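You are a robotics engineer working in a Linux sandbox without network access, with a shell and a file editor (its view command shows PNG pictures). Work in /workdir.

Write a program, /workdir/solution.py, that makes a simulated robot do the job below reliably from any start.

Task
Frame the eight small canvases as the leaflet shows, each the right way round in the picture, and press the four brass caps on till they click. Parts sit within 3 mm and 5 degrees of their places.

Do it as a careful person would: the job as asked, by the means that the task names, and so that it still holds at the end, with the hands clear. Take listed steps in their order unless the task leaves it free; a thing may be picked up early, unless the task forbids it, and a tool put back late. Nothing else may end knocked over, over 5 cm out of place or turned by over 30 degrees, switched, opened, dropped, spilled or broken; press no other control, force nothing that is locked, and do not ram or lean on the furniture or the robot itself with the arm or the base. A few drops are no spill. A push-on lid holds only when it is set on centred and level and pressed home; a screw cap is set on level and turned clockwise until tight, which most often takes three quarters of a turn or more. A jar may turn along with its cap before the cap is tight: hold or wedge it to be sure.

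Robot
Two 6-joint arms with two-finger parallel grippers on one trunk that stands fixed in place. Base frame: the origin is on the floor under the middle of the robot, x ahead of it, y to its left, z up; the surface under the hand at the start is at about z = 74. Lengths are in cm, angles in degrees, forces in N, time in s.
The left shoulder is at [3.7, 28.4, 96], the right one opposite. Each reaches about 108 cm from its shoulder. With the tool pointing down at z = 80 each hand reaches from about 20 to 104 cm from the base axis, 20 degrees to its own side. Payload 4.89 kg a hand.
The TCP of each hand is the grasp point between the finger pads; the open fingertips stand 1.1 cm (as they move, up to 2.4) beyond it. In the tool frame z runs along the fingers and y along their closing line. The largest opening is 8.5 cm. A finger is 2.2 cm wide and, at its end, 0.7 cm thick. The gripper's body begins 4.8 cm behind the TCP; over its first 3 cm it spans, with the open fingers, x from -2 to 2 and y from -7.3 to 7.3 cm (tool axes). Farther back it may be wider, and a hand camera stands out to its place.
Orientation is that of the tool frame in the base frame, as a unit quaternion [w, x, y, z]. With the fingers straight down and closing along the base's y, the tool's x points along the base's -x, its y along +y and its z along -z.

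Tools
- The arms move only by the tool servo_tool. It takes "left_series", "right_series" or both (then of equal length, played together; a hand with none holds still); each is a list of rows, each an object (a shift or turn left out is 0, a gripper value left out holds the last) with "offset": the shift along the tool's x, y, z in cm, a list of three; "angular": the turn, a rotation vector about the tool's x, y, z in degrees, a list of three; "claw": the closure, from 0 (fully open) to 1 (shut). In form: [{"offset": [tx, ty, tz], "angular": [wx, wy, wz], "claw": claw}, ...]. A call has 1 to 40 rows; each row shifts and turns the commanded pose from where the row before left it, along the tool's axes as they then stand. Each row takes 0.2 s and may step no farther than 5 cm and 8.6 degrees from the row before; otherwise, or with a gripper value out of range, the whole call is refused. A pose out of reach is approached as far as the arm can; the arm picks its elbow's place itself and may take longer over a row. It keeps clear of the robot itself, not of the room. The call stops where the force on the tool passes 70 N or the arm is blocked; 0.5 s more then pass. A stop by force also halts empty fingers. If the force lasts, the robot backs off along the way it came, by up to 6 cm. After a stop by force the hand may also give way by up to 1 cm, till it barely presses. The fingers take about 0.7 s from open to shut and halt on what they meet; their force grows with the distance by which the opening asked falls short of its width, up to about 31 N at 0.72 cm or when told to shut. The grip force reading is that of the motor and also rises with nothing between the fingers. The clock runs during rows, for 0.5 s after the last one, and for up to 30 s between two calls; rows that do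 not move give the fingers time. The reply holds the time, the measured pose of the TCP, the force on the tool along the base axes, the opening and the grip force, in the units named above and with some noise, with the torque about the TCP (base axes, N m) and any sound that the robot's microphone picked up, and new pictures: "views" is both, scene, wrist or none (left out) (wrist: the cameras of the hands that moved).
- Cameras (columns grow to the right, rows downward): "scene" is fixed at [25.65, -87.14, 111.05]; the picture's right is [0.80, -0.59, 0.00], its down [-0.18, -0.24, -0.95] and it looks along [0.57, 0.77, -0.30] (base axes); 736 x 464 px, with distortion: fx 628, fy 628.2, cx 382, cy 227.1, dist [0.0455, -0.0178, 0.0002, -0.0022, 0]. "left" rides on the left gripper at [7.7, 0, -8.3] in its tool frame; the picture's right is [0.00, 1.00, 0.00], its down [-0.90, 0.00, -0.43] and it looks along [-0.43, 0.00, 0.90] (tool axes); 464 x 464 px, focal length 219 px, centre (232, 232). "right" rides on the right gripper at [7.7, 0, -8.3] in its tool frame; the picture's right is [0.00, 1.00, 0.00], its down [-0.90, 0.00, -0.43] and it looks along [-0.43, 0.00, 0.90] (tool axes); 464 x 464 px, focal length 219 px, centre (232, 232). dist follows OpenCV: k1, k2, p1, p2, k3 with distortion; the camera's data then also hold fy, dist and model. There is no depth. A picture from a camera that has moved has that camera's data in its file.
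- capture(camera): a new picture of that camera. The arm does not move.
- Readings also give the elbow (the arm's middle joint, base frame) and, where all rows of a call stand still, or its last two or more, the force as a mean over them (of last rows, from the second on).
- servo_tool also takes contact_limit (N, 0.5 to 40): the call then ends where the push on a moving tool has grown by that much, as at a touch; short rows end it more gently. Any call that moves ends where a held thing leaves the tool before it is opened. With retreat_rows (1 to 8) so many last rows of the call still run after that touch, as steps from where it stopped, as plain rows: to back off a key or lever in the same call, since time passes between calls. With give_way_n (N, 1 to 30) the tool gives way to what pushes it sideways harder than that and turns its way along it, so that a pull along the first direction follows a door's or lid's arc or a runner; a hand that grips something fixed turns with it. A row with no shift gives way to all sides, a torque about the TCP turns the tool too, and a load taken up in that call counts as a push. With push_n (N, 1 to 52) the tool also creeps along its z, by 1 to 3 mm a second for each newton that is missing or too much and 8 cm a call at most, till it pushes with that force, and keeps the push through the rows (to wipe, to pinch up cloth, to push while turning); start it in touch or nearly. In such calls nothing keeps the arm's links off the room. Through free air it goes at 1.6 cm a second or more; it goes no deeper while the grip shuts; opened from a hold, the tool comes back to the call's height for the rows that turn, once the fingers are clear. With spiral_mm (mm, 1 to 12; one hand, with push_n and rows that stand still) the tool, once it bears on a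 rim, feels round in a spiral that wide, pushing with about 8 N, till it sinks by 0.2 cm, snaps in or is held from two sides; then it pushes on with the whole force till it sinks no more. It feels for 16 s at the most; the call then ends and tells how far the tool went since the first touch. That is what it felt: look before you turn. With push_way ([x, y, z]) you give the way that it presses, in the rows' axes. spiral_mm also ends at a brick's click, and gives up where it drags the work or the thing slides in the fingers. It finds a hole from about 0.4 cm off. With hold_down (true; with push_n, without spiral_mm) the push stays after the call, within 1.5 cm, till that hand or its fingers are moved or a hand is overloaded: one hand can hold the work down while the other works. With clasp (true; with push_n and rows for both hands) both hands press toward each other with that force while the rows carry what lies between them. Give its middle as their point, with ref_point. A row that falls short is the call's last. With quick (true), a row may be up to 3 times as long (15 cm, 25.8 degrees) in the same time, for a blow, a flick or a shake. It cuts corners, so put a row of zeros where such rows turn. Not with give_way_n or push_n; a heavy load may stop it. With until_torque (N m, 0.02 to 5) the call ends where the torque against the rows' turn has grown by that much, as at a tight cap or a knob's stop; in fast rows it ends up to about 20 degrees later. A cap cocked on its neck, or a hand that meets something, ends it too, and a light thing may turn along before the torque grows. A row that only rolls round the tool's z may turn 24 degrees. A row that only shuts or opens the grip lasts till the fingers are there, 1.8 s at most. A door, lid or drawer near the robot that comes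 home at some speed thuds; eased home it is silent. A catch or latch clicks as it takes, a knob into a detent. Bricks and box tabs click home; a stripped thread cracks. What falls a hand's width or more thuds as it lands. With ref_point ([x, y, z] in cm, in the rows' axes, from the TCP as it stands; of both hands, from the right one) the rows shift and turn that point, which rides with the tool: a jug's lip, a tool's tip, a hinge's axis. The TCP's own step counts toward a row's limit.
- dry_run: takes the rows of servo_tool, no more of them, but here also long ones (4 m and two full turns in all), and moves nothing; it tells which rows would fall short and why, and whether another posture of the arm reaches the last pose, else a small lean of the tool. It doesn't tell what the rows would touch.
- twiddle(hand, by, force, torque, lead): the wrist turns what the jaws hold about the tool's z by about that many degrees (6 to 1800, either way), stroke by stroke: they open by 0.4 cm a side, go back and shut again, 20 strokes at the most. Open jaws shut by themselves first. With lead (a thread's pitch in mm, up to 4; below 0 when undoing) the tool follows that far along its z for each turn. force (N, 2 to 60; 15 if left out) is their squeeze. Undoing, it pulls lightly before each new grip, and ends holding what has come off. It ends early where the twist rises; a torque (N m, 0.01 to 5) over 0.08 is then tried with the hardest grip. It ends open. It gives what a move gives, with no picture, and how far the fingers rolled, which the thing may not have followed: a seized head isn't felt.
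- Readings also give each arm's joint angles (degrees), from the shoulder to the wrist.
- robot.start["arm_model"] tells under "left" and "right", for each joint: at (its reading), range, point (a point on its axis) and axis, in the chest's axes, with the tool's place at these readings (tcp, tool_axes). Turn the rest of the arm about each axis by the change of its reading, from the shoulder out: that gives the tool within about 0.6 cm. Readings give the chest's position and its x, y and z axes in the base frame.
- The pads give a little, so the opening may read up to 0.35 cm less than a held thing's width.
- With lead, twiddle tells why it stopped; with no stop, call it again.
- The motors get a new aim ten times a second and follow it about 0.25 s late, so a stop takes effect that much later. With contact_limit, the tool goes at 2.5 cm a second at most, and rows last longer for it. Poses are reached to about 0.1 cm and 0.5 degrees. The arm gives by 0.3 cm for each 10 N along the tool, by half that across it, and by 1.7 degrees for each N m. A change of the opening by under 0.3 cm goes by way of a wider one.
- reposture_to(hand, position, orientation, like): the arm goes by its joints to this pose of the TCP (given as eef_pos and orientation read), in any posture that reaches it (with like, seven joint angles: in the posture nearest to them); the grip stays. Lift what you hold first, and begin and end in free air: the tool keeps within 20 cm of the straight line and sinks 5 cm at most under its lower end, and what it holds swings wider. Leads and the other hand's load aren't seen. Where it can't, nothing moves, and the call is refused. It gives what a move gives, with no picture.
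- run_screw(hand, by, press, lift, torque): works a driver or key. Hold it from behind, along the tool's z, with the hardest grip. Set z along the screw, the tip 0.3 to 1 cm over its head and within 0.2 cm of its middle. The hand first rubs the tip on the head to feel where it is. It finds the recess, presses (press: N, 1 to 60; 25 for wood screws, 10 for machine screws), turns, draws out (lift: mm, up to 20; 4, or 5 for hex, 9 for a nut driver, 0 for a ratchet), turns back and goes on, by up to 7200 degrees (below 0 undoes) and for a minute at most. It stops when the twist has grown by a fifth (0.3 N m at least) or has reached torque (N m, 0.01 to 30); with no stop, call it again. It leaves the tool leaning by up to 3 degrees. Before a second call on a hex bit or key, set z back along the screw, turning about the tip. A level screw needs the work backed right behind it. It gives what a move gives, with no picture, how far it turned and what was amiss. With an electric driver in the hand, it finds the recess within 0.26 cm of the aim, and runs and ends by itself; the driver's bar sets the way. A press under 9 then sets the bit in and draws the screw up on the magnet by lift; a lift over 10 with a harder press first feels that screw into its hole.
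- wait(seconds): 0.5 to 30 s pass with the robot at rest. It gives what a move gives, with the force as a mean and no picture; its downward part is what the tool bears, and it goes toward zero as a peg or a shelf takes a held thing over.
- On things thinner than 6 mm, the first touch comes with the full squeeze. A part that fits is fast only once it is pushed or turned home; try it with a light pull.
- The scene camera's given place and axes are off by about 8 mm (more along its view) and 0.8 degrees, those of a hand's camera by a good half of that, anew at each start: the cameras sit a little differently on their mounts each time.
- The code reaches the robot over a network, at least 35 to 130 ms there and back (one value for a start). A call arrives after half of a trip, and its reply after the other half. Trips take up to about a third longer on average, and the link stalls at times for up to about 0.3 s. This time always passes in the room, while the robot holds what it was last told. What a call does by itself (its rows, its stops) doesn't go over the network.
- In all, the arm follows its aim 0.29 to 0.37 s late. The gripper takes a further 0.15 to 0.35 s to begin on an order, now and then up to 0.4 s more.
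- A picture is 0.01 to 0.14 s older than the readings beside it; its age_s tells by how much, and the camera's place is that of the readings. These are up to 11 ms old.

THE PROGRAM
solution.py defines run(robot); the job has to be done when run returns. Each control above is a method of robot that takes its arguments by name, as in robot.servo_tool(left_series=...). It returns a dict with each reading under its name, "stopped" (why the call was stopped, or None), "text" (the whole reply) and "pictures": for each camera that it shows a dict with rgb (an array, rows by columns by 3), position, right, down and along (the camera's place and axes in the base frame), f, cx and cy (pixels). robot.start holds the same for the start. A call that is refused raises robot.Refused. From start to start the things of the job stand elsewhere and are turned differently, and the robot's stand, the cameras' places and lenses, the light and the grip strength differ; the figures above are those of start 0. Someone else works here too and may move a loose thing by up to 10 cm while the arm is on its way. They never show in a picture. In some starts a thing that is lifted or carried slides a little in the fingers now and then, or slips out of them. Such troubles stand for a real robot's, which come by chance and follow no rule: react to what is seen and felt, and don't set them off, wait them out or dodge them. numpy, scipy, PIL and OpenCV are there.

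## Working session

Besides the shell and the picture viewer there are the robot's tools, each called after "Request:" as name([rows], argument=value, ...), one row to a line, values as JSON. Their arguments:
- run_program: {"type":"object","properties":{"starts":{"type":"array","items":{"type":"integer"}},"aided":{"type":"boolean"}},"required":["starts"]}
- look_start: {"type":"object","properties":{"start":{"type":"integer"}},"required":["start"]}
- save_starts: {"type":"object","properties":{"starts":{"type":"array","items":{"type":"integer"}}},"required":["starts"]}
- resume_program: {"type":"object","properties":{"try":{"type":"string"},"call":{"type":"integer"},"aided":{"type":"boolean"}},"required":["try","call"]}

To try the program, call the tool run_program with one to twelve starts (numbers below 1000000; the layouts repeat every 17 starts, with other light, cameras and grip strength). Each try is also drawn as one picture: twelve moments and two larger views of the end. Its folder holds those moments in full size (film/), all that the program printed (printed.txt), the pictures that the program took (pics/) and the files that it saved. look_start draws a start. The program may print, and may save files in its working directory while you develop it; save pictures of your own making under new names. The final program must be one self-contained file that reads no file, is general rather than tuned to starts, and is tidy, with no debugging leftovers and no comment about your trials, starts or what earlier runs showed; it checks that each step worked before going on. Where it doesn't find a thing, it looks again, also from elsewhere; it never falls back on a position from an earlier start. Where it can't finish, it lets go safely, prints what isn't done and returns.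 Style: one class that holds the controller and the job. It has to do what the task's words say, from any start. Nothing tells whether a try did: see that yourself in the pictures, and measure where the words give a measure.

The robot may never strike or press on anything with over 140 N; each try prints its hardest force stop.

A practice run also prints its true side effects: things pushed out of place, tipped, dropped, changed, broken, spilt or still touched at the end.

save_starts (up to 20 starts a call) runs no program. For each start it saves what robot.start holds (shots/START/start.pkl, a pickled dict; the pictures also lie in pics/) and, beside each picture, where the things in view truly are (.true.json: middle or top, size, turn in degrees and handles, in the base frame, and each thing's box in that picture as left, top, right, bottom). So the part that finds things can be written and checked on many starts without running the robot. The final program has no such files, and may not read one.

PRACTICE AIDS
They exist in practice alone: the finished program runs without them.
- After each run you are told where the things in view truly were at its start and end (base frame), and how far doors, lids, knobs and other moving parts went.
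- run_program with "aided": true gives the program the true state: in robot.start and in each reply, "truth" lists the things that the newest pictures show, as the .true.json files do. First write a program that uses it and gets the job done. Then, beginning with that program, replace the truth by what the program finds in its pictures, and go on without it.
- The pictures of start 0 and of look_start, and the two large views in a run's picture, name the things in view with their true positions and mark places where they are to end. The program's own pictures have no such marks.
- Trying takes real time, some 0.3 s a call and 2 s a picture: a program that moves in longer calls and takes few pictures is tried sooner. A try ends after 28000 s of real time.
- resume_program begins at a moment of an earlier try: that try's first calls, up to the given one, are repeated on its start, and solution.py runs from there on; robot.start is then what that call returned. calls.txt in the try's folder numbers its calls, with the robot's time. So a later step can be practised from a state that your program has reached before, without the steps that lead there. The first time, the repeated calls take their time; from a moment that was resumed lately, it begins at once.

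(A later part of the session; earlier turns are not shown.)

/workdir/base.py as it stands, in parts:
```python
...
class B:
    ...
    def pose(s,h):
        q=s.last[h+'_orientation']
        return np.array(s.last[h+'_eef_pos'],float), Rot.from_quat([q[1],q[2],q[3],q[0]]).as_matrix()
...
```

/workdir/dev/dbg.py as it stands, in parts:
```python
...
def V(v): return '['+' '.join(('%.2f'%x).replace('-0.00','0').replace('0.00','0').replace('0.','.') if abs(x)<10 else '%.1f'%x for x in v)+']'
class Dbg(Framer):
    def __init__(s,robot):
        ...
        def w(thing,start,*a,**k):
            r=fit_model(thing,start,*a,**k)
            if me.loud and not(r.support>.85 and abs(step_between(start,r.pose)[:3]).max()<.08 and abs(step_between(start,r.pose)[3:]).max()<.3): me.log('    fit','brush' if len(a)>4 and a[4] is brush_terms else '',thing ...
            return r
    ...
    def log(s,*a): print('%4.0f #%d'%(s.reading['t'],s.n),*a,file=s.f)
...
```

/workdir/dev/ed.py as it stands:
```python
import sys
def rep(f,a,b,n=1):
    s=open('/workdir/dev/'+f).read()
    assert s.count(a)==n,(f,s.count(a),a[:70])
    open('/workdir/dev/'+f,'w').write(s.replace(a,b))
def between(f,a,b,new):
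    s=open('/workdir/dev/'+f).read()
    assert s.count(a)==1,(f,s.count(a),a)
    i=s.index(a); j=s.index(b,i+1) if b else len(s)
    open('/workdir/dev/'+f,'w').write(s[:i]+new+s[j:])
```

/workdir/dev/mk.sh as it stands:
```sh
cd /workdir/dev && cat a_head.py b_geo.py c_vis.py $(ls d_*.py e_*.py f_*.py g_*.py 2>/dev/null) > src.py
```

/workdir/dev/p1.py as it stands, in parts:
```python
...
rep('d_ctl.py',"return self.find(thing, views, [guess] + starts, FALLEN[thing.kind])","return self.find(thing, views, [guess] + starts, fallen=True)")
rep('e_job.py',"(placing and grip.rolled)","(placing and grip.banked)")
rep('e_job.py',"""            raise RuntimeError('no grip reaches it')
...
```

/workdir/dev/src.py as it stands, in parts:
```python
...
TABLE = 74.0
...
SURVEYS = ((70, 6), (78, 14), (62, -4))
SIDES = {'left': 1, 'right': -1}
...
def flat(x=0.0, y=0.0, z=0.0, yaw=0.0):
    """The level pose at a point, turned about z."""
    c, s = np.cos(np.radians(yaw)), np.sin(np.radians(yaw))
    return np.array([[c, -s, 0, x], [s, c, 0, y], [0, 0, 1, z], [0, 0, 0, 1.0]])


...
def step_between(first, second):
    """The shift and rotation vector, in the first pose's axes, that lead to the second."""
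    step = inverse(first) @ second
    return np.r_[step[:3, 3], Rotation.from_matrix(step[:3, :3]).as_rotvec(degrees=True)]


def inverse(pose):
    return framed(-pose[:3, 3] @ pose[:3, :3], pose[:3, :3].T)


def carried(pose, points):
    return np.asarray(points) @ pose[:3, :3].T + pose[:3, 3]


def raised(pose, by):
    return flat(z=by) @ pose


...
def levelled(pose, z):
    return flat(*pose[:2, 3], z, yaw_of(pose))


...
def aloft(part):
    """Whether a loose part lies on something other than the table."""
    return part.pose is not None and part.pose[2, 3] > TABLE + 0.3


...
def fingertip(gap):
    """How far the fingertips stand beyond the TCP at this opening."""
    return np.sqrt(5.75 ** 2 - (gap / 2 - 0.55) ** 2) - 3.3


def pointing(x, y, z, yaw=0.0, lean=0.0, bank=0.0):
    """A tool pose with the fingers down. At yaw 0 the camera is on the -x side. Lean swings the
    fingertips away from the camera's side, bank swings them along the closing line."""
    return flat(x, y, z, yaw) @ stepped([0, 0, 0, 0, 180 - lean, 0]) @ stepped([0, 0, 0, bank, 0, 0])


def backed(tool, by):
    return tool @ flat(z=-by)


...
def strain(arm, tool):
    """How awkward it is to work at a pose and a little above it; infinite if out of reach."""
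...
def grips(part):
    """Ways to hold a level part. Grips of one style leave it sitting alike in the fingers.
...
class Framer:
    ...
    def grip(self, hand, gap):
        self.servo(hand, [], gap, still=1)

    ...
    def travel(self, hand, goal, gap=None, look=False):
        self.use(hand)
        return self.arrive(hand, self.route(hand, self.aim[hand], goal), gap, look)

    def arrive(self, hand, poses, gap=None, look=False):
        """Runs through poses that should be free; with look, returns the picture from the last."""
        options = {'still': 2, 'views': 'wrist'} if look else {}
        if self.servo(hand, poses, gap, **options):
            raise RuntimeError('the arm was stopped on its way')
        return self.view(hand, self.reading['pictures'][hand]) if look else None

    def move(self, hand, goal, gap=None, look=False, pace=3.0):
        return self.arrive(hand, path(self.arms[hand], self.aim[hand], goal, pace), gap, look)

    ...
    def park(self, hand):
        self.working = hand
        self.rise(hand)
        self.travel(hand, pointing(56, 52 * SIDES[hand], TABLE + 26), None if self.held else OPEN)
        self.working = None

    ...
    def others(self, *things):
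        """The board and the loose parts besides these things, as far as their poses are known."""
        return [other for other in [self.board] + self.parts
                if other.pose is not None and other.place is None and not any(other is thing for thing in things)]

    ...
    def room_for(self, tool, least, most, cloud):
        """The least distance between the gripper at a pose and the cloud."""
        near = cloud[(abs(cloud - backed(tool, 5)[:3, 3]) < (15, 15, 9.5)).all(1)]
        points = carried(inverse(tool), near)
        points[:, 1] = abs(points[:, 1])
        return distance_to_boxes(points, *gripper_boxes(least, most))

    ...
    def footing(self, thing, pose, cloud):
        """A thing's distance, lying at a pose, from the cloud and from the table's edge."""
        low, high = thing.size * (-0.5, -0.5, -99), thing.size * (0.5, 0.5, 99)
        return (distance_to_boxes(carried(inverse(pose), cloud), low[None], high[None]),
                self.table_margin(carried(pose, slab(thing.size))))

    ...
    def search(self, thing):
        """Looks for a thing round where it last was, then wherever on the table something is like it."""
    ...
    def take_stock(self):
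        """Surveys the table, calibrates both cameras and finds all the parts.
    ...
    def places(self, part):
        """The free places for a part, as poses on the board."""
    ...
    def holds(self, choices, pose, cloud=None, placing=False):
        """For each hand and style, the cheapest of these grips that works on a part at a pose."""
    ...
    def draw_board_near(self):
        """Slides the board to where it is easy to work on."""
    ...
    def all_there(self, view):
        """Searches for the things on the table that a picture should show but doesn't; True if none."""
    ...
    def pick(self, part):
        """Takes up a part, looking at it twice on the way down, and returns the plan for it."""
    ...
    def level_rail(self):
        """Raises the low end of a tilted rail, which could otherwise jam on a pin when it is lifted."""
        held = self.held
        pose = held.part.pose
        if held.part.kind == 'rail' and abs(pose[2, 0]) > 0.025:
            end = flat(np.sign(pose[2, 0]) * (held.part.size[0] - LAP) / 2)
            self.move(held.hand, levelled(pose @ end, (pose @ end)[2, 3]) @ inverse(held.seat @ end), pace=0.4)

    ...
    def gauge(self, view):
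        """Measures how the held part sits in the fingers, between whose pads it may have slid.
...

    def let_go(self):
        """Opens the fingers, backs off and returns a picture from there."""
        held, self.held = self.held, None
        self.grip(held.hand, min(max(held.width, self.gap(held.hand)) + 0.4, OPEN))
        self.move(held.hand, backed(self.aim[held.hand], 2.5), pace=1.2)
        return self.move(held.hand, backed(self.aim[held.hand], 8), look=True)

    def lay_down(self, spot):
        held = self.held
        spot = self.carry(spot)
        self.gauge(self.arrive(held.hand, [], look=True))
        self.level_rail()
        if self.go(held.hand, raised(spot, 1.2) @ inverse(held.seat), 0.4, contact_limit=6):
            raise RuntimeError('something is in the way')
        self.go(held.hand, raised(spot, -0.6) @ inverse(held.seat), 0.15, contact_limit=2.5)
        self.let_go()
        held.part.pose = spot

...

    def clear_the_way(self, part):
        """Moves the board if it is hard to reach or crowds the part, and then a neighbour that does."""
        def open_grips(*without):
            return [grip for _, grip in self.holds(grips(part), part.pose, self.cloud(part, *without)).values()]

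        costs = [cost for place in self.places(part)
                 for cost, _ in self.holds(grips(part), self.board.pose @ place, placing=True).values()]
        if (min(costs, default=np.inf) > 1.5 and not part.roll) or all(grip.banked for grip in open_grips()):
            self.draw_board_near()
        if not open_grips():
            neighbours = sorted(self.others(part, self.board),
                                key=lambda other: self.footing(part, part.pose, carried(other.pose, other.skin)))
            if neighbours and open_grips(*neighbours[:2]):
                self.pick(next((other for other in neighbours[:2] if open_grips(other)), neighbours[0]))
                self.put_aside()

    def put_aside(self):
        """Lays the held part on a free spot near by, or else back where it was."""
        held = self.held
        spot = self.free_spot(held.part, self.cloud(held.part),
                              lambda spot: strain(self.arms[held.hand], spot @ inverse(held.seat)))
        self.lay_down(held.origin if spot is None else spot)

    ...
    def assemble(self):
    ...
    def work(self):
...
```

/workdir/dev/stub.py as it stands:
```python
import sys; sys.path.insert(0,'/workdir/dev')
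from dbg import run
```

```bash
cd /workdir/dev; python3 - <<'EOF'
from ed import *
rep('e_job.py',"""        self.gauge(self.arrive(held.hand, [], look=True))
        self.level_rail()
        if self.go(held.hand, raised(spot, 1.2) @ inverse(held.seat), 0.4, contact_limit=6):
            raise RuntimeError('something is in the way')
""","""        view = self.arrive(held.hand, [], look=True)
        self.gauge(view)
        self.level_rail()
        if not self.all_there(view) or self.go(held.hand, raised(spot, 1.2) @ inverse(held.seat), 0.4, contact_limit=6):
            raise RuntimeError('the spot for it may not be free')
""")
between('e_job.py',"    def clear_the_way(","    def put_aside(",'''    def drag_clear(self, rail):
        """Drags a hemmed-in rail, with the shut fingertips on its top, if that gives it more room."""
        cloud, start = self.cloud(rail), levelled(rail.pose, TABLE)

        def room(x, y):
            return min(*self.footing(rail, start @ flat(x, y), cloud), 2.4)

        least = room(0, 0)
        gain, x, y = max((room(x, y) - least - np.hypot(x, y) / 20, x, y)
                         for x, y in product(range(-6, 7, 3), np.linspace(-3, 3, 25))
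                         if all(room(share * x, share * y) > least - 0.1 for share in (0.3, 0.6)))
        tools = [start @ backed(pointing(0, 0, rail.size[2], yaw, lean), fingertip(0))
                 for yaw, lean in product(range(0, 360, 90), range(-24, 25, 12))]
        cost, hand, tool = min(((strain(self.arms[hand], tool) + 20 * tool[2, 2], hand, tool)
                                for hand, tool in product(SIDES, tools) if self.room_for(tool, 0, 0, cloud) > 0.2),
                               key=lambda way: way[0], default=(np.inf, None, None))
        if gain < 0.25 or cost == np.inf:
            return False
        self.travel(hand, backed(raised(tool, 1.5), 8), 0)
        self.move(hand, raised(tool, 1.5))
        self.go(hand, raised(tool, -0.6), 0.15, contact_limit=4)
        self.go(hand, start @ flat(x, y) @ inverse(start) @ self.aim[hand], 0.2,
                push_n=6, push_way=(-tool[2, :3]).tolist())
        self.move(hand, raised(self.aim[hand], 1.5))
        rail.pose = start @ flat(x, y)
        self.search(rail)
        return True

    def clear_the_way(self, part):
        """Moves the board if it is hard to reach or crowds the part, and then other things that do."""
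        def open_grips(*without):
            return [grip for _, grip in self.holds(grips(part), part.pose, self.cloud(part, *without)).values()]

        def crowded():
            return all(grip.banked for grip in open_grips())

        costs = [cost for place in self.places(part)
                 for cost, _ in self.holds(grips(part), self.board.pose @ place, placing=True).values()]
        if (min(costs, default=np.inf) > 1.5 and not part.roll) or crowded():
            self.draw_board_near()
        neighbours = sorted(self.others(part, self.board),
                            key=lambda other: self.footing(part, part.pose, carried(other.pose, other.skin)))[:2]
        rails = [other for other in [part] + neighbours if other.kind == 'rail' and not aloft(other)]
        for _ in range(4):
            if not crowded() or not any(self.drag_clear(rail) for rail in rails):
                break
        if not open_grips() and open_grips(*neighbours):
            self.pick(next((other for other in neighbours if open_grips(other)), neighbours[0]))
            self.put_aside()

''')
rep('dbg.py',"    def let_go(s","""    def drag_clear(s,rail):
        t=time.time(); b=rail.pose; r0=s.footing(rail,b,s.cloud(rail))[0]; r=super().drag_clear(rail); s.log('DRAG',rail.name,r,'room %.1f -> %.1f'%(r0,s.footing(rail,rail.pose,s.cloud(rail))[0]),'roll',rail.roll,V(step_between(b,rail.pose)[:2])); return r
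    def let_go(s""")
EOF
cat > exp_adj.py <<'EOF'
from src import *
from dbg import P,V
import src,time
def go(d):
    src.SURVEYS=SURVEYS[:1]
    d.take_stock(); d.draw_board_near()
    R=sorted([p for p in d.parts if p.kind=='rail'],key=lambda p:-p.pose[1,3])
    k=int(abs(d.reading['t']*10))%2
    for a,b in list(zip(R,R[1:]))[:1+k]:
        if abs(a.pose[:3,0]@b.pose[:3,0])<.97: continue
        gap=d.footing(b,b.pose,carried(a.pose,a.skin))[0]; y=np.sign(carried(inverse(b.pose),a.pose[:3,3])[1])*(gap+.2)
        tool=min((b.pose@backed(pointing(0,0,b.size[2],yaw),fingertip(0)) for yaw in (0,180)),key=lambda t:strain(d.arms['right'],t)); h='right'
        d.travel(h,backed(raised(tool,1.5),8),0); d.move(h,raised(tool,1.5)); d.go(h,raised(tool,-.6),.15,contact_limit=4)
        d.go(h,b.pose@flat(0,y)@inverse(b.pose)@d.aim[h],.2,push_n=6,push_way=(-tool[2,:3]).tolist()); d.move(h,raised(d.aim[h],1.5))
        p0=b.pose; b.pose=p0@flat(0,y); d.search(b); d.search(a); d.log('PUSHED asked %.1f'%y,V(step_between(p0,b.pose)[:2]),'roll',b.roll,'gap %.1f'%d.footing(b,b.pose,carried(a.pose,a.skin))[0])
    nxt=d.next_part; cnt={}
    def np_():
        keep=d.parts; d.parts=[p for p in keep if p.kind!='canvas']
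        p=nxt() if any(q.place is None for q in d.parts) else None
        d.parts=keep
        if p is not None:
            cnt[id(p)]=cnt.get(id(p),0)+1
            if cnt[id(p)]>9 or time.time()-d.t0>1200: return None
        return p
    d.next_part=np_
    d.assemble(); d.park(d.working); print([p.name for p in d.parts[8:] if p.place is None])
EOF
sh mk.sh; awk 'length>120' src.py; python3 -c "import src"; cp exp_adj.py exp.py; cp stub.py ../solution.py
```

```text
(no output)
```

Request:
run_program(starts=[69,42,50,49,40], aided=true)

```text
start 69: the program ran to its end; ended at 618 s after 284 calls; force stops 0; side effects: none; picture: runs/037_start69/film.png
truly, at the start (base frame, cm): backing board middle [84.3, -4.0, 76.2], turned -154.0 degrees; blue mini canvas middle [80.8, 34.4, 74.8], turned -95.0 degrees; yellow mini canvas middle [69.5, 17.5, 74.8], turned 87.0 degrees; orange mini canvas middle [92.7, 35.4, 74.8], turned -88.0 degrees; purple mini canvas middle [79.5, 18.5, 74.8], turned 78.0 degrees; teal mini canvas middle [94.3, 20.8, 74.8], turned -89.0 degrees; green mini canvas middle [78.6, 47.7, 74.8], turned -159.0 degrees; brown mini canvas middle [66.8, 27.1, 74.8], turned 49.0 degrees; red mini canvas middle [84.1, 27.0, 74.8], turned -97.0 degrees; long frame rail middle [86.4, -24.6, 75.2], turned -1.0 degrees; long frame rail middle [87.5, -29.6, 75.2], turned -3.0 degrees; short frame rail middle [76.7, -37.7, 75.2], turned 2.0 degrees; short frame rail middle [77.3, -51.5, 75.2], turned -47.0 degrees; corner cap middle [95.2, -35.1, 74.8], turned -80.0 degrees; corner cap middle [90.2, -44.4, 74.8], turned 52.0 degrees; corner cap middle [94.6, -39.5, 74.8], turned -7.0 degrees
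truly, at the end (base frame, cm): backing board middle [79.8, -8.4, 76.2], turned 176.0 degrees; blue mini canvas middle [80.8, 34.4, 74.8], turned -95.0 degrees; yellow mini canvas middle [69.5, 17.5, 74.8], turned 87.0 degrees; orange mini canvas middle [92.7, 35.4, 74.8], turned -88.0 degrees; purple mini canvas middle [79.5, 18.5, 74.8], turned 78.0 degrees; teal mini canvas middle [94.3, 20.8, 74.8], turned -89.0 degrees; green mini canvas middle [78.6, 47.7, 74.8], turned -159.0 degrees; brown mini canvas middle [66.8, 27.1, 74.8], turned 49.0 degrees; red mini canvas middle [84.1, 27.0, 74.8], turned -97.0 degrees; long frame rail middle [79.0, -18.9, 76.3], turned -4.0 degrees; long frame rail middle [80.5, 2.2, 76.3], turned -4.0 degrees; short frame rail middle [94.3, -9.3, 76.3], turned 86.0 degrees; short frame rail middle [65.3, -7.4, 76.3], turned 86.0 degrees; corner cap middle [94.9, 1.2, 78.4], turned -52.0 degrees; corner cap middle [64.7, -17.9, 78.4], turned 74.0 degrees; corner cap middle [93.5, -19.8, 78.4], turned -27.0 degrees
long rail: it slipped out of the fingers
[]

start 42: the program ran to its end; ended at 490 s after 232 calls; force stops 0; side effects: none; picture: runs/037_start42/film.png
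truly, at the start (base frame, cm): backing board middle [83.3, -2.2, 76.2], turned -94.0 degrees; blue mini canvas middle [81.6, 41.7, 74.8], turned 75.0 degrees; yellow mini canvas middle [69.8, 22.5, 74.8], turned 86.0 degrees; orange mini canvas middle [94.2, 31.5, 74.8], turned -55.0 degrees; purple mini canvas middle [80.7, 18.5, 74.8], turned 90.0 degrees; teal mini canvas middle [97.3, 18.8, 74.8], turned -93.0 degrees; green mini canvas middle [71.3, 39.6, 74.8], turned -9.0 degrees; brown mini canvas middle [67.1, 29.6, 74.8], turned 91.0 degrees; red mini canvas middle [80.4, 30.5, 74.8], turned 150.0 degrees; long frame rail middle [82.0, -21.5, 75.2], turned 1.0 degrees; long frame rail middle [81.1, -27.0, 75.2], turned 0.0 degrees; short frame rail middle [78.1, -34.0, 75.2], turned 7.0 degrees; short frame rail middle [86.1, -50.2, 75.2], turned 8.0 degrees; corner cap middle [99.7, -25.7, 74.8], turned -89.0 degrees; corner cap middle [96.3, -36.7, 74.8], turned 0.0 degrees; corner cap middle [107.2, -36.1, 74.8], turned -180.0 degrees
truly, at the end (base frame, cm): backing board middle [76.3, -2.3, 76.2], turned -90.0 degrees; blue mini canvas middle [81.6, 41.7, 74.8], turned 75.0 degrees; yellow mini canvas middle [69.8, 22.5, 74.8], turned 86.0 degrees; orange mini canvas middle [94.2, 31.5, 74.8], turned -55.0 degrees; purple mini canvas middle [80.7, 18.5, 74.8], turned 90.0 degrees; teal mini canvas middle [97.3, 18.8, 74.8], turned -93.0 degrees; green mini canvas middle [71.3, 39.6, 74.8], turned -9.0 degrees; brown mini canvas middle [67.1, 29.6, 74.8], turned 91.0 degrees; red mini canvas middle [80.4, 30.5, 74.8], turned 150.0 degrees; long frame rail middle [86.9, -2.3, 76.3], turned 90.0 degrees; long frame rail middle [65.7, -2.3, 76.3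], turned 90.0 degrees; short frame rail middle [76.2, -16.8, 76.3], turned 0.0 degrees; short frame rail middle [76.3, 12.3, 76.3], turned 0.0 degrees; corner cap middle [65.8, 12.3, 78.4], turned -60.0 degrees; corner cap middle [86.8, -16.8, 78.4], turned 11.0 degrees; corner cap middle [86.9, 12.1, 78.4], turned -150.0 degrees
[]

start 50: the program ran to its end; ended at 532 s after 252 calls; force stops 0; side effects: none; picture: runs/037_start50/film.png
truly, at the start (base frame, cm): backing board middle [80.5, 1.7, 76.2], turned -168.0 degrees; blue mini canvas middle [96.3, 50.3, 74.8], turned 57.0 degrees; yellow mini canvas middle [66.3, 23.0, 74.8], turned -4.0 degrees; orange mini canvas middle [96.2, 37.1, 74.8], turned 101.0 degrees; purple mini canvas middle [76.7, 25.9, 74.8], turned 64.0 degrees; teal mini canvas middle [92.8, 26.4, 74.8], turned -155.0 degrees; green mini canvas middle [81.0, 45.2, 74.8], turned 70.0 degrees; brown mini canvas middle [70.2, 41.7, 74.8], turned -61.0 degrees; red mini canvas middle [82.0, 34.9, 74.8], turned -85.0 degrees; long frame rail middle [83.9, -18.2, 75.2], turned -179.0 degrees; long frame rail middle [82.0, -22.5, 75.2], turned -1.0 degrees; short frame rail middle [76.6, -27.0, 75.2], turned 2.0 degrees; short frame rail middle [81.6, -45.5, 75.2], turned -54.0 degrees; corner cap middle [96.2, -30.5, 74.8], turned -97.0 degrees; corner cap middle [94.3, -46.2, 74.8], turned -66.0 degrees; corner cap middle [101.3, -26.1, 74.8], turned -119.0 degrees
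truly, at the end (base frame, cm): backing board middle [79.5, -9.9, 76.2], turned 179.0 degrees; blue mini canvas middle [96.3, 50.3, 74.8], turned 57.0 degrees; yellow mini canvas middle [66.3, 23.0, 74.8], turned -4.0 degrees; orange mini canvas middle [96.2, 37.1, 74.8], turned 101.0 degrees; purple mini canvas middle [76.7, 25.9, 74.8], turned 64.0 degrees; teal mini canvas middle [92.8, 26.4, 74.8], turned -155.0 degrees; green mini canvas middle [81.0, 45.2, 74.8], turned 70.0 degrees; brown mini canvas middle [70.2, 41.7, 74.8], turned -61.0 degrees; red mini canvas middle [82.0, 34.9, 74.8], turned -85.0 degrees; long frame rail middle [79.6, 0.6, 76.3], turned 179.0 degrees; long frame rail middle [79.3, -20.5, 76.3], turned -1.0 degrees; short frame rail middle [65.0, -9.6, 76.3], turned 89.0 degrees; short frame rail middle [94.0, -10.1, 76.3], turned 89.0 degrees; corner cap middle [65.2, 0.9, 78.4], turned -73.0 degrees; corner cap middle [93.8, -20.7, 78.4], turned -46.0 degrees; corner cap middle [94.1, 0.4, 78.4], turned -106.0 degrees
[]

start 49: the program ran to its end; ended at 483 s after 227 calls; force stops 0; side effects: none; picture: runs/037_start49/film.png
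truly, at the start (base frame, cm): backing board middle [81.0, -5.0, 76.2], turned -90.0 degrees; blue mini canvas middle [83.8, 48.2, 74.8], turned 173.0 degrees; yellow mini canvas middle [71.6, 17.1, 74.8], turned 116.0 degrees; orange mini canvas middle [94.4, 30.2, 74.8], turned -154.0 degrees; purple mini canvas middle [85.8, 21.2, 74.8], turned 84.0 degrees; teal mini canvas middle [98.9, 7.5, 74.8], turned 37.0 degrees; green mini canvas middle [71.6, 42.3, 74.8], turned 131.0 degrees; brown mini canvas middle [70.9, 25.6, 74.8], turned 98.0 degrees; red mini canvas middle [81.8, 30.7, 74.8], turned -90.0 degrees; long frame rail middle [88.2, -24.8, 75.2], turned 3.0 degrees; long frame rail middle [79.5, -32.0, 75.2], turned 8.0 degrees; short frame rail middle [75.1, -38.7, 75.2], turned -5.0 degrees; short frame rail middle [75.7, -44.4, 75.2], turned 6.0 degrees; corner cap middle [96.5, -41.7, 74.8], turned 29.0 degrees; corner cap middle [90.0, -52.6, 74.8], turned 142.0 degrees; corner cap middle [102.7, -33.8, 74.8], turned 122.0 degrees
truly, at the end (base frame, cm): backing board middle [76.9, -5.2, 76.2], turned -90.0 degrees; blue mini canvas middle [83.8, 48.2, 74.8], turned 173.0 degrees; yellow mini canvas middle [71.6, 17.1, 74.8], turned 116.0 degrees; orange mini canvas middle [94.4, 30.2, 74.8], turned -154.0 degrees; purple mini canvas middle [85.8, 21.2, 74.8], turned 84.0 degrees; teal mini canvas middle [98.9, 7.5, 74.8], turned 37.0 degrees; green mini canvas middle [71.6, 42.3, 74.8], turned 131.0 degrees; brown mini canvas middle [70.9, 25.6, 74.8], turned 98.0 degrees; red mini canvas middle [81.8, 30.7, 74.8], turned -90.0 degrees; long frame rail middle [87.5, -5.2, 76.3], turned 90.0 degrees; long frame rail middle [66.3, -5.2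, 76.3], turned 90.0 degrees; short frame rail middle [76.8, 9.3, 76.3], turned 0.0 degrees; short frame rail middle [76.8, -19.7, 76.3], turned 0.0 degrees; corner cap middle [87.4, -19.7, 78.4], turned 44.0 degrees; corner cap middle [87.4, 9.2, 78.4], turned 151.0 degrees; corner cap middle [66.3, -19.7, 78.4], turned 170.0 degrees
[]

start 40: the program ran to its end; ended at 647 s after 280 calls; force stops 0; side effects: none; picture: runs/037_start40/film.png
truly, at the start (base frame, cm): backing board middle [78.3, 0.6, 76.2], turned 93.0 degrees; blue mini canvas middle [92.9, 49.5, 74.8], turned 44.0 degrees; yellow mini canvas middle [69.0, 24.4, 74.8], turned 94.0 degrees; orange mini canvas middle [94.6, 31.6, 74.8], turned 132.0 degrees; purple mini canvas middle [79.5, 23.7, 74.8], turned 86.0 degrees; teal mini canvas middle [93.5, 22.2, 74.8], turned -82.0 degrees; green mini canvas middle [69.6, 47.0, 74.8], turned -140.0 degrees; brown mini canvas middle [73.4, 36.6, 74.8], turned 97.0 degrees; red mini canvas middle [82.3, 34.7, 74.8], turned -171.0 degrees; long frame rail middle [80.3, -21.0, 75.2], turned -2.0 degrees; long frame rail middle [85.8, -27.9, 75.2], turned 2.0 degrees; short frame rail middle [74.8, -33.0, 75.2], turned -2.0 degrees; short frame rail middle [78.4, -49.1, 75.2], turned 5.0 degrees; corner cap middle [85.6, -39.3, 74.8], turned -66.0 degrees; corner cap middle [101.6, -41.8, 74.8], turned -122.0 degrees; corner cap middle [89.4, -32.8, 74.8], turned -111.0 degrees
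truly, at the end (base frame, cm): backing board middle [75.9, -1.4, 76.2], turned 89.0 degrees; blue mini canvas middle [92.9, 49.5, 74.8], turned 44.0 degrees; yellow mini canvas middle [69.0, 24.4, 74.8], turned 94.0 degrees; orange mini canvas middle [94.6, 31.6, 74.8], turned 132.0 degrees; purple mini canvas middle [79.5, 23.7, 74.8], turned 86.0 degrees; teal mini canvas middle [93.5, 22.2, 74.8], turned -82.0 degrees; green mini canvas middle [69.6, 47.0, 74.8], turned -140.0 degrees; brown mini canvas middle [73.4, 36.6, 74.8], turned 97.0 degrees; red mini canvas middle [82.3, 34.7, 74.8], turned -171.0 degrees; long frame rail middle [86.5, -1.6, 76.3], turned 89.0 degrees; long frame rail middle [65.3, -1.3, 76.3], turned 89.0 degrees; short frame rail middle [75.7, -15.9, 76.3], turned -1.0 degrees; short frame rail middle [76.1, 13.1, 76.3], turned -1.0 degrees; corner cap middle [65.1, -15.7, 78.4], turned -46.0 degrees; corner cap middle [86.2, -16.1, 78.4], turned -108.0 degrees; corner cap middle [86.7, 12.8, 78.4], turned -79.0 degrees
long rail: the fingers did not close on it
long rail: the fingers met something
[]
```

```bash
cd /workdir; cp dev/bak/v033/src.py solution.py; F='s/ err \[[^]]*\]//; s/^ *[0-9]* #//; s/  */ /g; s/TRUE //g; s/RuntimeError//; s/ rail//'; for s in 69 42 50 49 40; do echo "# $s"; grep -E 'PUSHED|DRAG|rail (True|False)|TROUBLE|RESCUE|p9|GAUGE.*7[5-9]\.[0-9]* y' runs/037_start$s/log.txt | sed "$F; s/\(^[0-9]* True\).*/\1/; s/\(GAUGE [^]]*\]\).*/\1/" | cut -c1-100 | paste -sd'|' | cut -c1-1300; done; echo; grep -E 'plan|servo|TROUBLE|found|DRAG' runs/037_start40/log.txt | sed "$F" | cut -c1-125 | sed -n '5,32p'
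```

```text
# 69
54 PUSHED asked -2.7 [-.06 -2.55] roll 0 gap 0.2|67 PUSHED asked 8.4 [.09 8.46] roll 0 gap 0.1|76 DRAG long True room 0.2 -> 2.1 roll 0 [-.01 1.89]|85 GAUGE [-.07 -.02 -.21 0 1.94 -.18]|94 True|120 DRAG long True room 0.1 -> 1.8 roll 0 [.01 -1.72]|127 TROUBLE ('it slipped out of the fingers')|159 True|189 True|220 True|235 servo p9 s4 F [-1.69 -1.49 5.68] T [0 -.02 -.02] gap 1.63 the right went: [-0.12, -0.12, -0.8] h|250 servo p9 s4 F [-2.32 .53 5.70] T [.03 0 -.04] gap 1.69 the right went: [-0.14, -0.02, -0.79] hea|280 servo p9 s4 F [.48 2.46 5.56] T [.03 .01 0] gap 1.66 the right went: [0.04, 0.07, -0.74] heard: 
# 42
47 PUSHED asked 3.4 [0 3.49] roll 0 gap 0.1|56 DRAG long True room 0.1 -> 2.3 roll 0 [.06 -2.35]|75 True|102 True|134 True|151 False 2.29:0.01/-1.1 2.22:0.10/-0.3 2.25:0.05/6.1|168 True|228 servo p9 s4 F [-1.74 .68 4.62] T [0 .01 -.04] gap 1.69 the right went: [-0.05, 0.04, -0.69] hear
# 50
47 PUSHED asked 2.2 [-.08 2.14] roll 0 gap 0.0|63 DRAG long True room 0.0 -> 1.9 roll 0 [.06 -1.90]|87 True|110 False 3.43:0.03/-0.6 3.32:-0.15/-0.2 3.27:-0.23/1.1|127 True|155 True|188 True|218 servo p9 s4 F [-2.87 .12 5.55] T [-.02 -.05 -.02] gap 1.68 the right went: [-0.13, 0.06, -0.77] |233 servo p9 s4 F [-.68 -2.09 5.26] T [-.10 -.01 -.07] gap 1.65 the right went: [0.0, -0.06, -0.7] h
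# 49
47 PUSHED asked 3.7 [.01 3.56] roll 0 gap 0.0|59 PUSHED asked -5.5 [-.04 -5.49] roll 0 gap -0.1|83 True|110 True|136 True|162 True|222 servo p9 s4 F [-1.09 .21 6.38] T [0 .05 .01] gap 1.7 the right went: [-0.07, -0.1, 0.01] stopped
# 40
47 PUSHED asked 4.4 [-.02 4.29] roll 0 gap 6.7|59 PUSHED asked -7.0 [-.08 -6.72] roll 0 gap -0.0|60 RESCUE long right cost -30.4 (70.14 -32.78 76.12 y-2.40 t2.9) [80.3, -20.9] z74.0 y-2.0 t0|63 TROUBLE ('the fingers did not close on it')|68 DRAG long False room -0.0 -> -0.0 roll 0 [0 0]|77 DRAG short True room -0.0 -> 1.9 roll 0 [-.06 1.95]|86 DRAG long True room 0.1 -> 1.0 roll 0 [3.07 -.84]|90 TROUBLE ('the fingers met something')|114 True|140 True|163 False 2.30:0.02/-1.0 2.16:0.11/2.0 2.13:0.13/3.7|180 True|197 False 2.41:0.02/-0.5 2.19:0.06/0.3 2.12:0.20/1.7|214 True|229 servo p9 s4 F [-2.40 -.40 6.46] T [.01 .03 .01] gap 1.66 the right went: [0.0, -0.09, 0.01] stop|260 servo p9 s4 F [1.56 1.06 7.03] T [.01 .02 -.02] gap 1.71 the right went: [-0.52, -0.25, 0.03] st

39 servo p6 left -0.01 F [-.10 -1.80 5.80] T [-.05 .04 .02] gap 0.0
44 found long roll 0 (85.67 -23.68 74.00 y1.55 t0.0) [85.7, -23.7] z74.0 y2.0 t0
47 found long roll 180 (70.14 -32.78 76.12 y-2.40 t2.9) [80.3, -20.9] z74.0 y-2.0 t0
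48 servo left 0.01 F [.70 .30 .40] T [.04 -.04 0] gap 0.0
50 servo c4 left 0.62 F [.10 -.30 .90] T [.01 .05 .01] gap 0.0 TOUCH
51 servo p6 left 0.01 F [-.40 -2.40 8.70] T [-.02 .05 .02] gap 0.0
56 found short roll 0 (75.07 -26.31 74.00 y177.88 t0.0) [75.1, -26.3] z74.0 y-2.0 t0
59 found long roll 0 (85.64 -23.72 74.00 y1.79 t0.0) [85.7, -23.7] z74.0 y2.0 t0
63 servo F [.25 -.10 .26] T [-.02 .02 -.01] gap 0.03
63 TROUBLE ('the fingers did not close on it')
68 found long roll 0 (80.26 -20.90 74.00 y-1.72 t0.0) [80.3, -20.9] z74.0 y-2.0 t0
68 DRAG long False room -0.0 -> -0.0 roll 0 [0 0]
69 servo left -0.02 F [.20 .20 -.80] T [.02 -.01 -.01] gap 0.0
71 servo c4 left 0.63 F [.10 0 1.20] T [.02 -.01 -.01] gap 0.0 TOUCH
72 servo p6 left -0.02 F [.40 2.20 4.90] T [.05 .06 0] gap 0.0
77 found short roll 0 (75.06 -28.27 74.00 y177.89 t0.0) [75.1, -28.3] z74.0 y-2.0 t0
77 DRAG short True room -0.0 -> 1.9 roll 0 [-.06 1.95]
78 servo left -0.05 F [-.10 .50 .50] T [-.01 0 .01] gap 0.02
80 servo c4 left 0.61 F [.50 -.90 .50] T [.03 .01 .03] gap 0.02 TOUCH
81 servo p6 left 0.01 F [-1.80 .50 5.10] T [0 .04 -.02] gap 0.02
86 found long roll 0 (88.73 -24.47 74.00 y1.55 t0.0) [88.7, -24.4] z74.0 y2.0 t0
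86 DRAG long True room 0.1 -> 1.0 roll 0 [3.07 -.84]
86 plan long (88.73 -24.47 74.00 y1.55 t0.0) right (0, 0, 0) place (0.00 -10.55 1.06 y0.00 t0.0) spot None 0.1s
90 servo c5 left 0.67 F [-.80 .20 1.40] T [.02 .03 .01] gap 2.92 TOUCH
90 TROUBLE ('the fingers met something')
95 found long roll 0 (88.72 -24.44 74.00 y1.55 t0.0) [88.7, -24.4] z74.0 y2.0 t0
95 plan long (88.72 -24.44 74.00 y1.55 t0.0) right (0, 0, 0) place (0.00 -10.55 1.06 y0.00 t0.0) spot None 0.1s
100 servo F [.03 -.09 .39] T [0 -.03 -.02] gap 1.99
```

```bash
cd /workdir; for r in 024 025 026 027 028 034 037; do echo "$r caps $(cat runs/${r}_*/log.txt | grep -c 'plan cap.*spot None') spirals $(cat runs/${r}_*/log.txt | grep -c 'p9 s4') failed $(cat runs/${r}_*/log.txt | grep 'p9 s4' | grep -c stopped)"; done;  F='s/ err \[[^]]*\]//; s/^ *[0-9]* #//; s/  */ /g; s/TRUE //g; s/RuntimeError//; s/ rail//'; sed -n '/plan cap/,$p' runs/037_start40/log.txt | grep -v 'servo left' | sed "$F" | cut -c1-170 | head -52
```

```text
024 caps 27 spirals 19 failed 19
025 caps 0 spirals 0 failed 0
026 caps 24 spirals 2 failed 2
027 caps 40 spirals 26 failed 26
028 caps 24 spirals 14 failed 14
034 caps 8 spirals 5 failed 5
037 caps 20 spirals 9 failed 9
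217 plan cap (85.56 -39.29 74.00 y-0.95 t0.0) right (0, 0, 0) place (14.45 -10.55 3.39 y0.00 t0.0) spot None 0.6s
218 fit cap v75 r0 sup 1.00 n 34 d [-.02 -.01 0 0 0 -.59]
218 fit brush cap v75 r0 sup 0.00 n 0 d [0 0 0 0 0 0]
218 fit board v75 r0 sup 0.00 n 0 d [0 0 0 0 0 0]
218 fit purple v75 r0 sup 0.00 n 0 d [0 0 0 0 0 0]
218 fit orange v75 r0 sup 0.00 n 0 d [0 0 0 0 0 0]
218 fit yellow v75 r0 sup 0.00 n 0 d [0 0 0 0 0 0]
218 fit blue v75 r0 sup 0.00 n 0 d [0 0 0 0 0 0]
218 fit red v75 r0 sup 0.00 n 0 d [0 0 0 0 0 0]
218 fit brown v75 r0 sup 0.00 n 0 d [0 0 0 0 0 0]
218 fit green v75 r0 sup 0.00 n 0 d [0 0 0 0 0 0]
218 fit teal v75 r0 sup 0.00 n 0 d [0 0 0 0 0 0]
218 fit cap v75 r0 sup 0.00 n 0 d [0 0 0 0 0 0]
219 fit cap v76 r0 sup 1.00 n 36 d [.06 .02 0 0 0 1.68]
219 fit brush cap v76 r0 sup 0.00 n 0 d [0 0 0 0 0 0]
219 fit board v76 r0 sup 0.00 n 0 d [0 0 0 0 0 0]
219 fit purple v76 r0 sup 0.00 n 0 d [0 0 0 0 0 0]
219 fit orange v76 r0 sup 0.00 n 0 d [0 0 0 0 0 0]
219 fit yellow v76 r0 sup 0.00 n 0 d [0 0 0 0 0 0]
219 fit blue v76 r0 sup 0.00 n 0 d [0 0 0 0 0 0]
219 fit red v76 r0 sup 0.00 n 0 d [0 0 0 0 0 0]
219 fit brown v76 r0 sup 0.00 n 0 d [0 0 0 0 0 0]
219 fit green v76 r0 sup 0.00 n 0 d [0 0 0 0 0 0]
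219 fit teal v76 r0 sup 0.00 n 0 d [0 0 0 0 0 0]
219 fit cap v76 r0 sup 0.00 n 0 d [0 0 0 0 0 0]
219 fit cap v76 r0 sup 0.00 n 0 d [0 0 0 0 0 0]
222 servo F [-.20 -.05 .01] T [-.02 -.01 -.05] gap 1.66
225 fit cap v77 r0 sup 1.00 n 13 d [-.02 0 .09 0 0 0]
225 fit brush board v77 r0 sup 0.00 n 0 d [0 0 0 0 0 0]
228 servo c4 left 0.44 F [.10 .70 1.00] T [-.03 .01 .01] gap 1.66 TOUCH
229 servo p9 s4 F [-2.40 -.40 6.46] T [.01 .03 .01] gap 1.66 the right went: [0.0, -0.09, 0.01] stopped in row 2 (right hand): sank; 
230 servo c20 left 2.36 F [-.20 -.20 .60] T [-.09 -.07 .06] gap 1.66 heard: snap TOUCH
230 let go (14.47 -10.49 3.58 y110.26 t0.9)
233 released cap (65.63 -15.81 77.58 y20.17 t0.9) [65.6, -15.8] z77.5 y-45.0 t0 board (76.14 -1.35 74.00 y-90.09 t0.0)
233 fit board v78 r0 sup 0.82 n 253 d [-.03 0 0 0 0 .18]
233 fit brush board v78 r0 sup 0.00 n 0 d [0 0 0 0 0 0]
233 ===== cap
233 plan cap (101.36 -32.15 74.00 y0.05 t0.0) right (0, 18, 0) place (-14.45 -10.55 3.39 y0.00 t0.0) spot None 0.5s
234 fit cap v79 r0 sup 1.00 n 36 d [.01 .03 0 0 0 .37]
234 fit brush cap v79 r0 sup 0.00 n 0 d [0 0 0 0 0 0]
234 fit board v79 r0 sup 0.00 n 0 d [0 0 0 0 0 0]
234 fit purple v79 r0 sup 0.00 n 0 d [0 0 0 0 0 0]
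234 fit orange v79 r0 sup 0.00 n 0 d [0 0 0 0 0 0]
234 fit yellow v79 r0 sup 0.00 n 0 d [0 0 0 0 0 0]
234 fit blue v79 r0 sup 0.00 n 0 d [0 0 0 0 0 0]
234 fit red v79 r0 sup 0.00 n 0 d [0 0 0 0 0 0]
234 fit brown v79 r0 sup 0.00 n 0 d [0 0 0 0 0 0]
234 fit green v79 r0 sup 0.00 n 0 d [0 0 0 0 0 0]
234 fit teal v79 r0 sup 0.00 n 0 d [0 0 0 0 0 0]
235 fit brush cap v80 r0 sup 0.00 n 0 d [0 0 0 0 0 0]
235 fit board v80 r0 sup 0.00 n 0 d [0 0 0 0 0 0]
235 fit purple v80 r0 sup 0.00 n 0 d [0 0 0 0 0 0]
```

```bash
cd /workdir/dev; mkdir -p bak/v037; cp [a-e]_*.py src.py bak/v037/; python3 - <<'EOF'
from ed import *
rep('dbg.py',"if me.loud and not(","if me.loud and r.seen and not(")
EOF
cat > exp.py <<'EOF'
from src import *
import time
def go(d):
    nxt=d.next_part
    def np_():
        p=nxt()
        return None if p is None or p.troubles>6 else p
    d.next_part=np_
    d.work()
EOF
cp exp.py exp_full.py; cp stub.py ../solution.py
```

```text
(no output)
```

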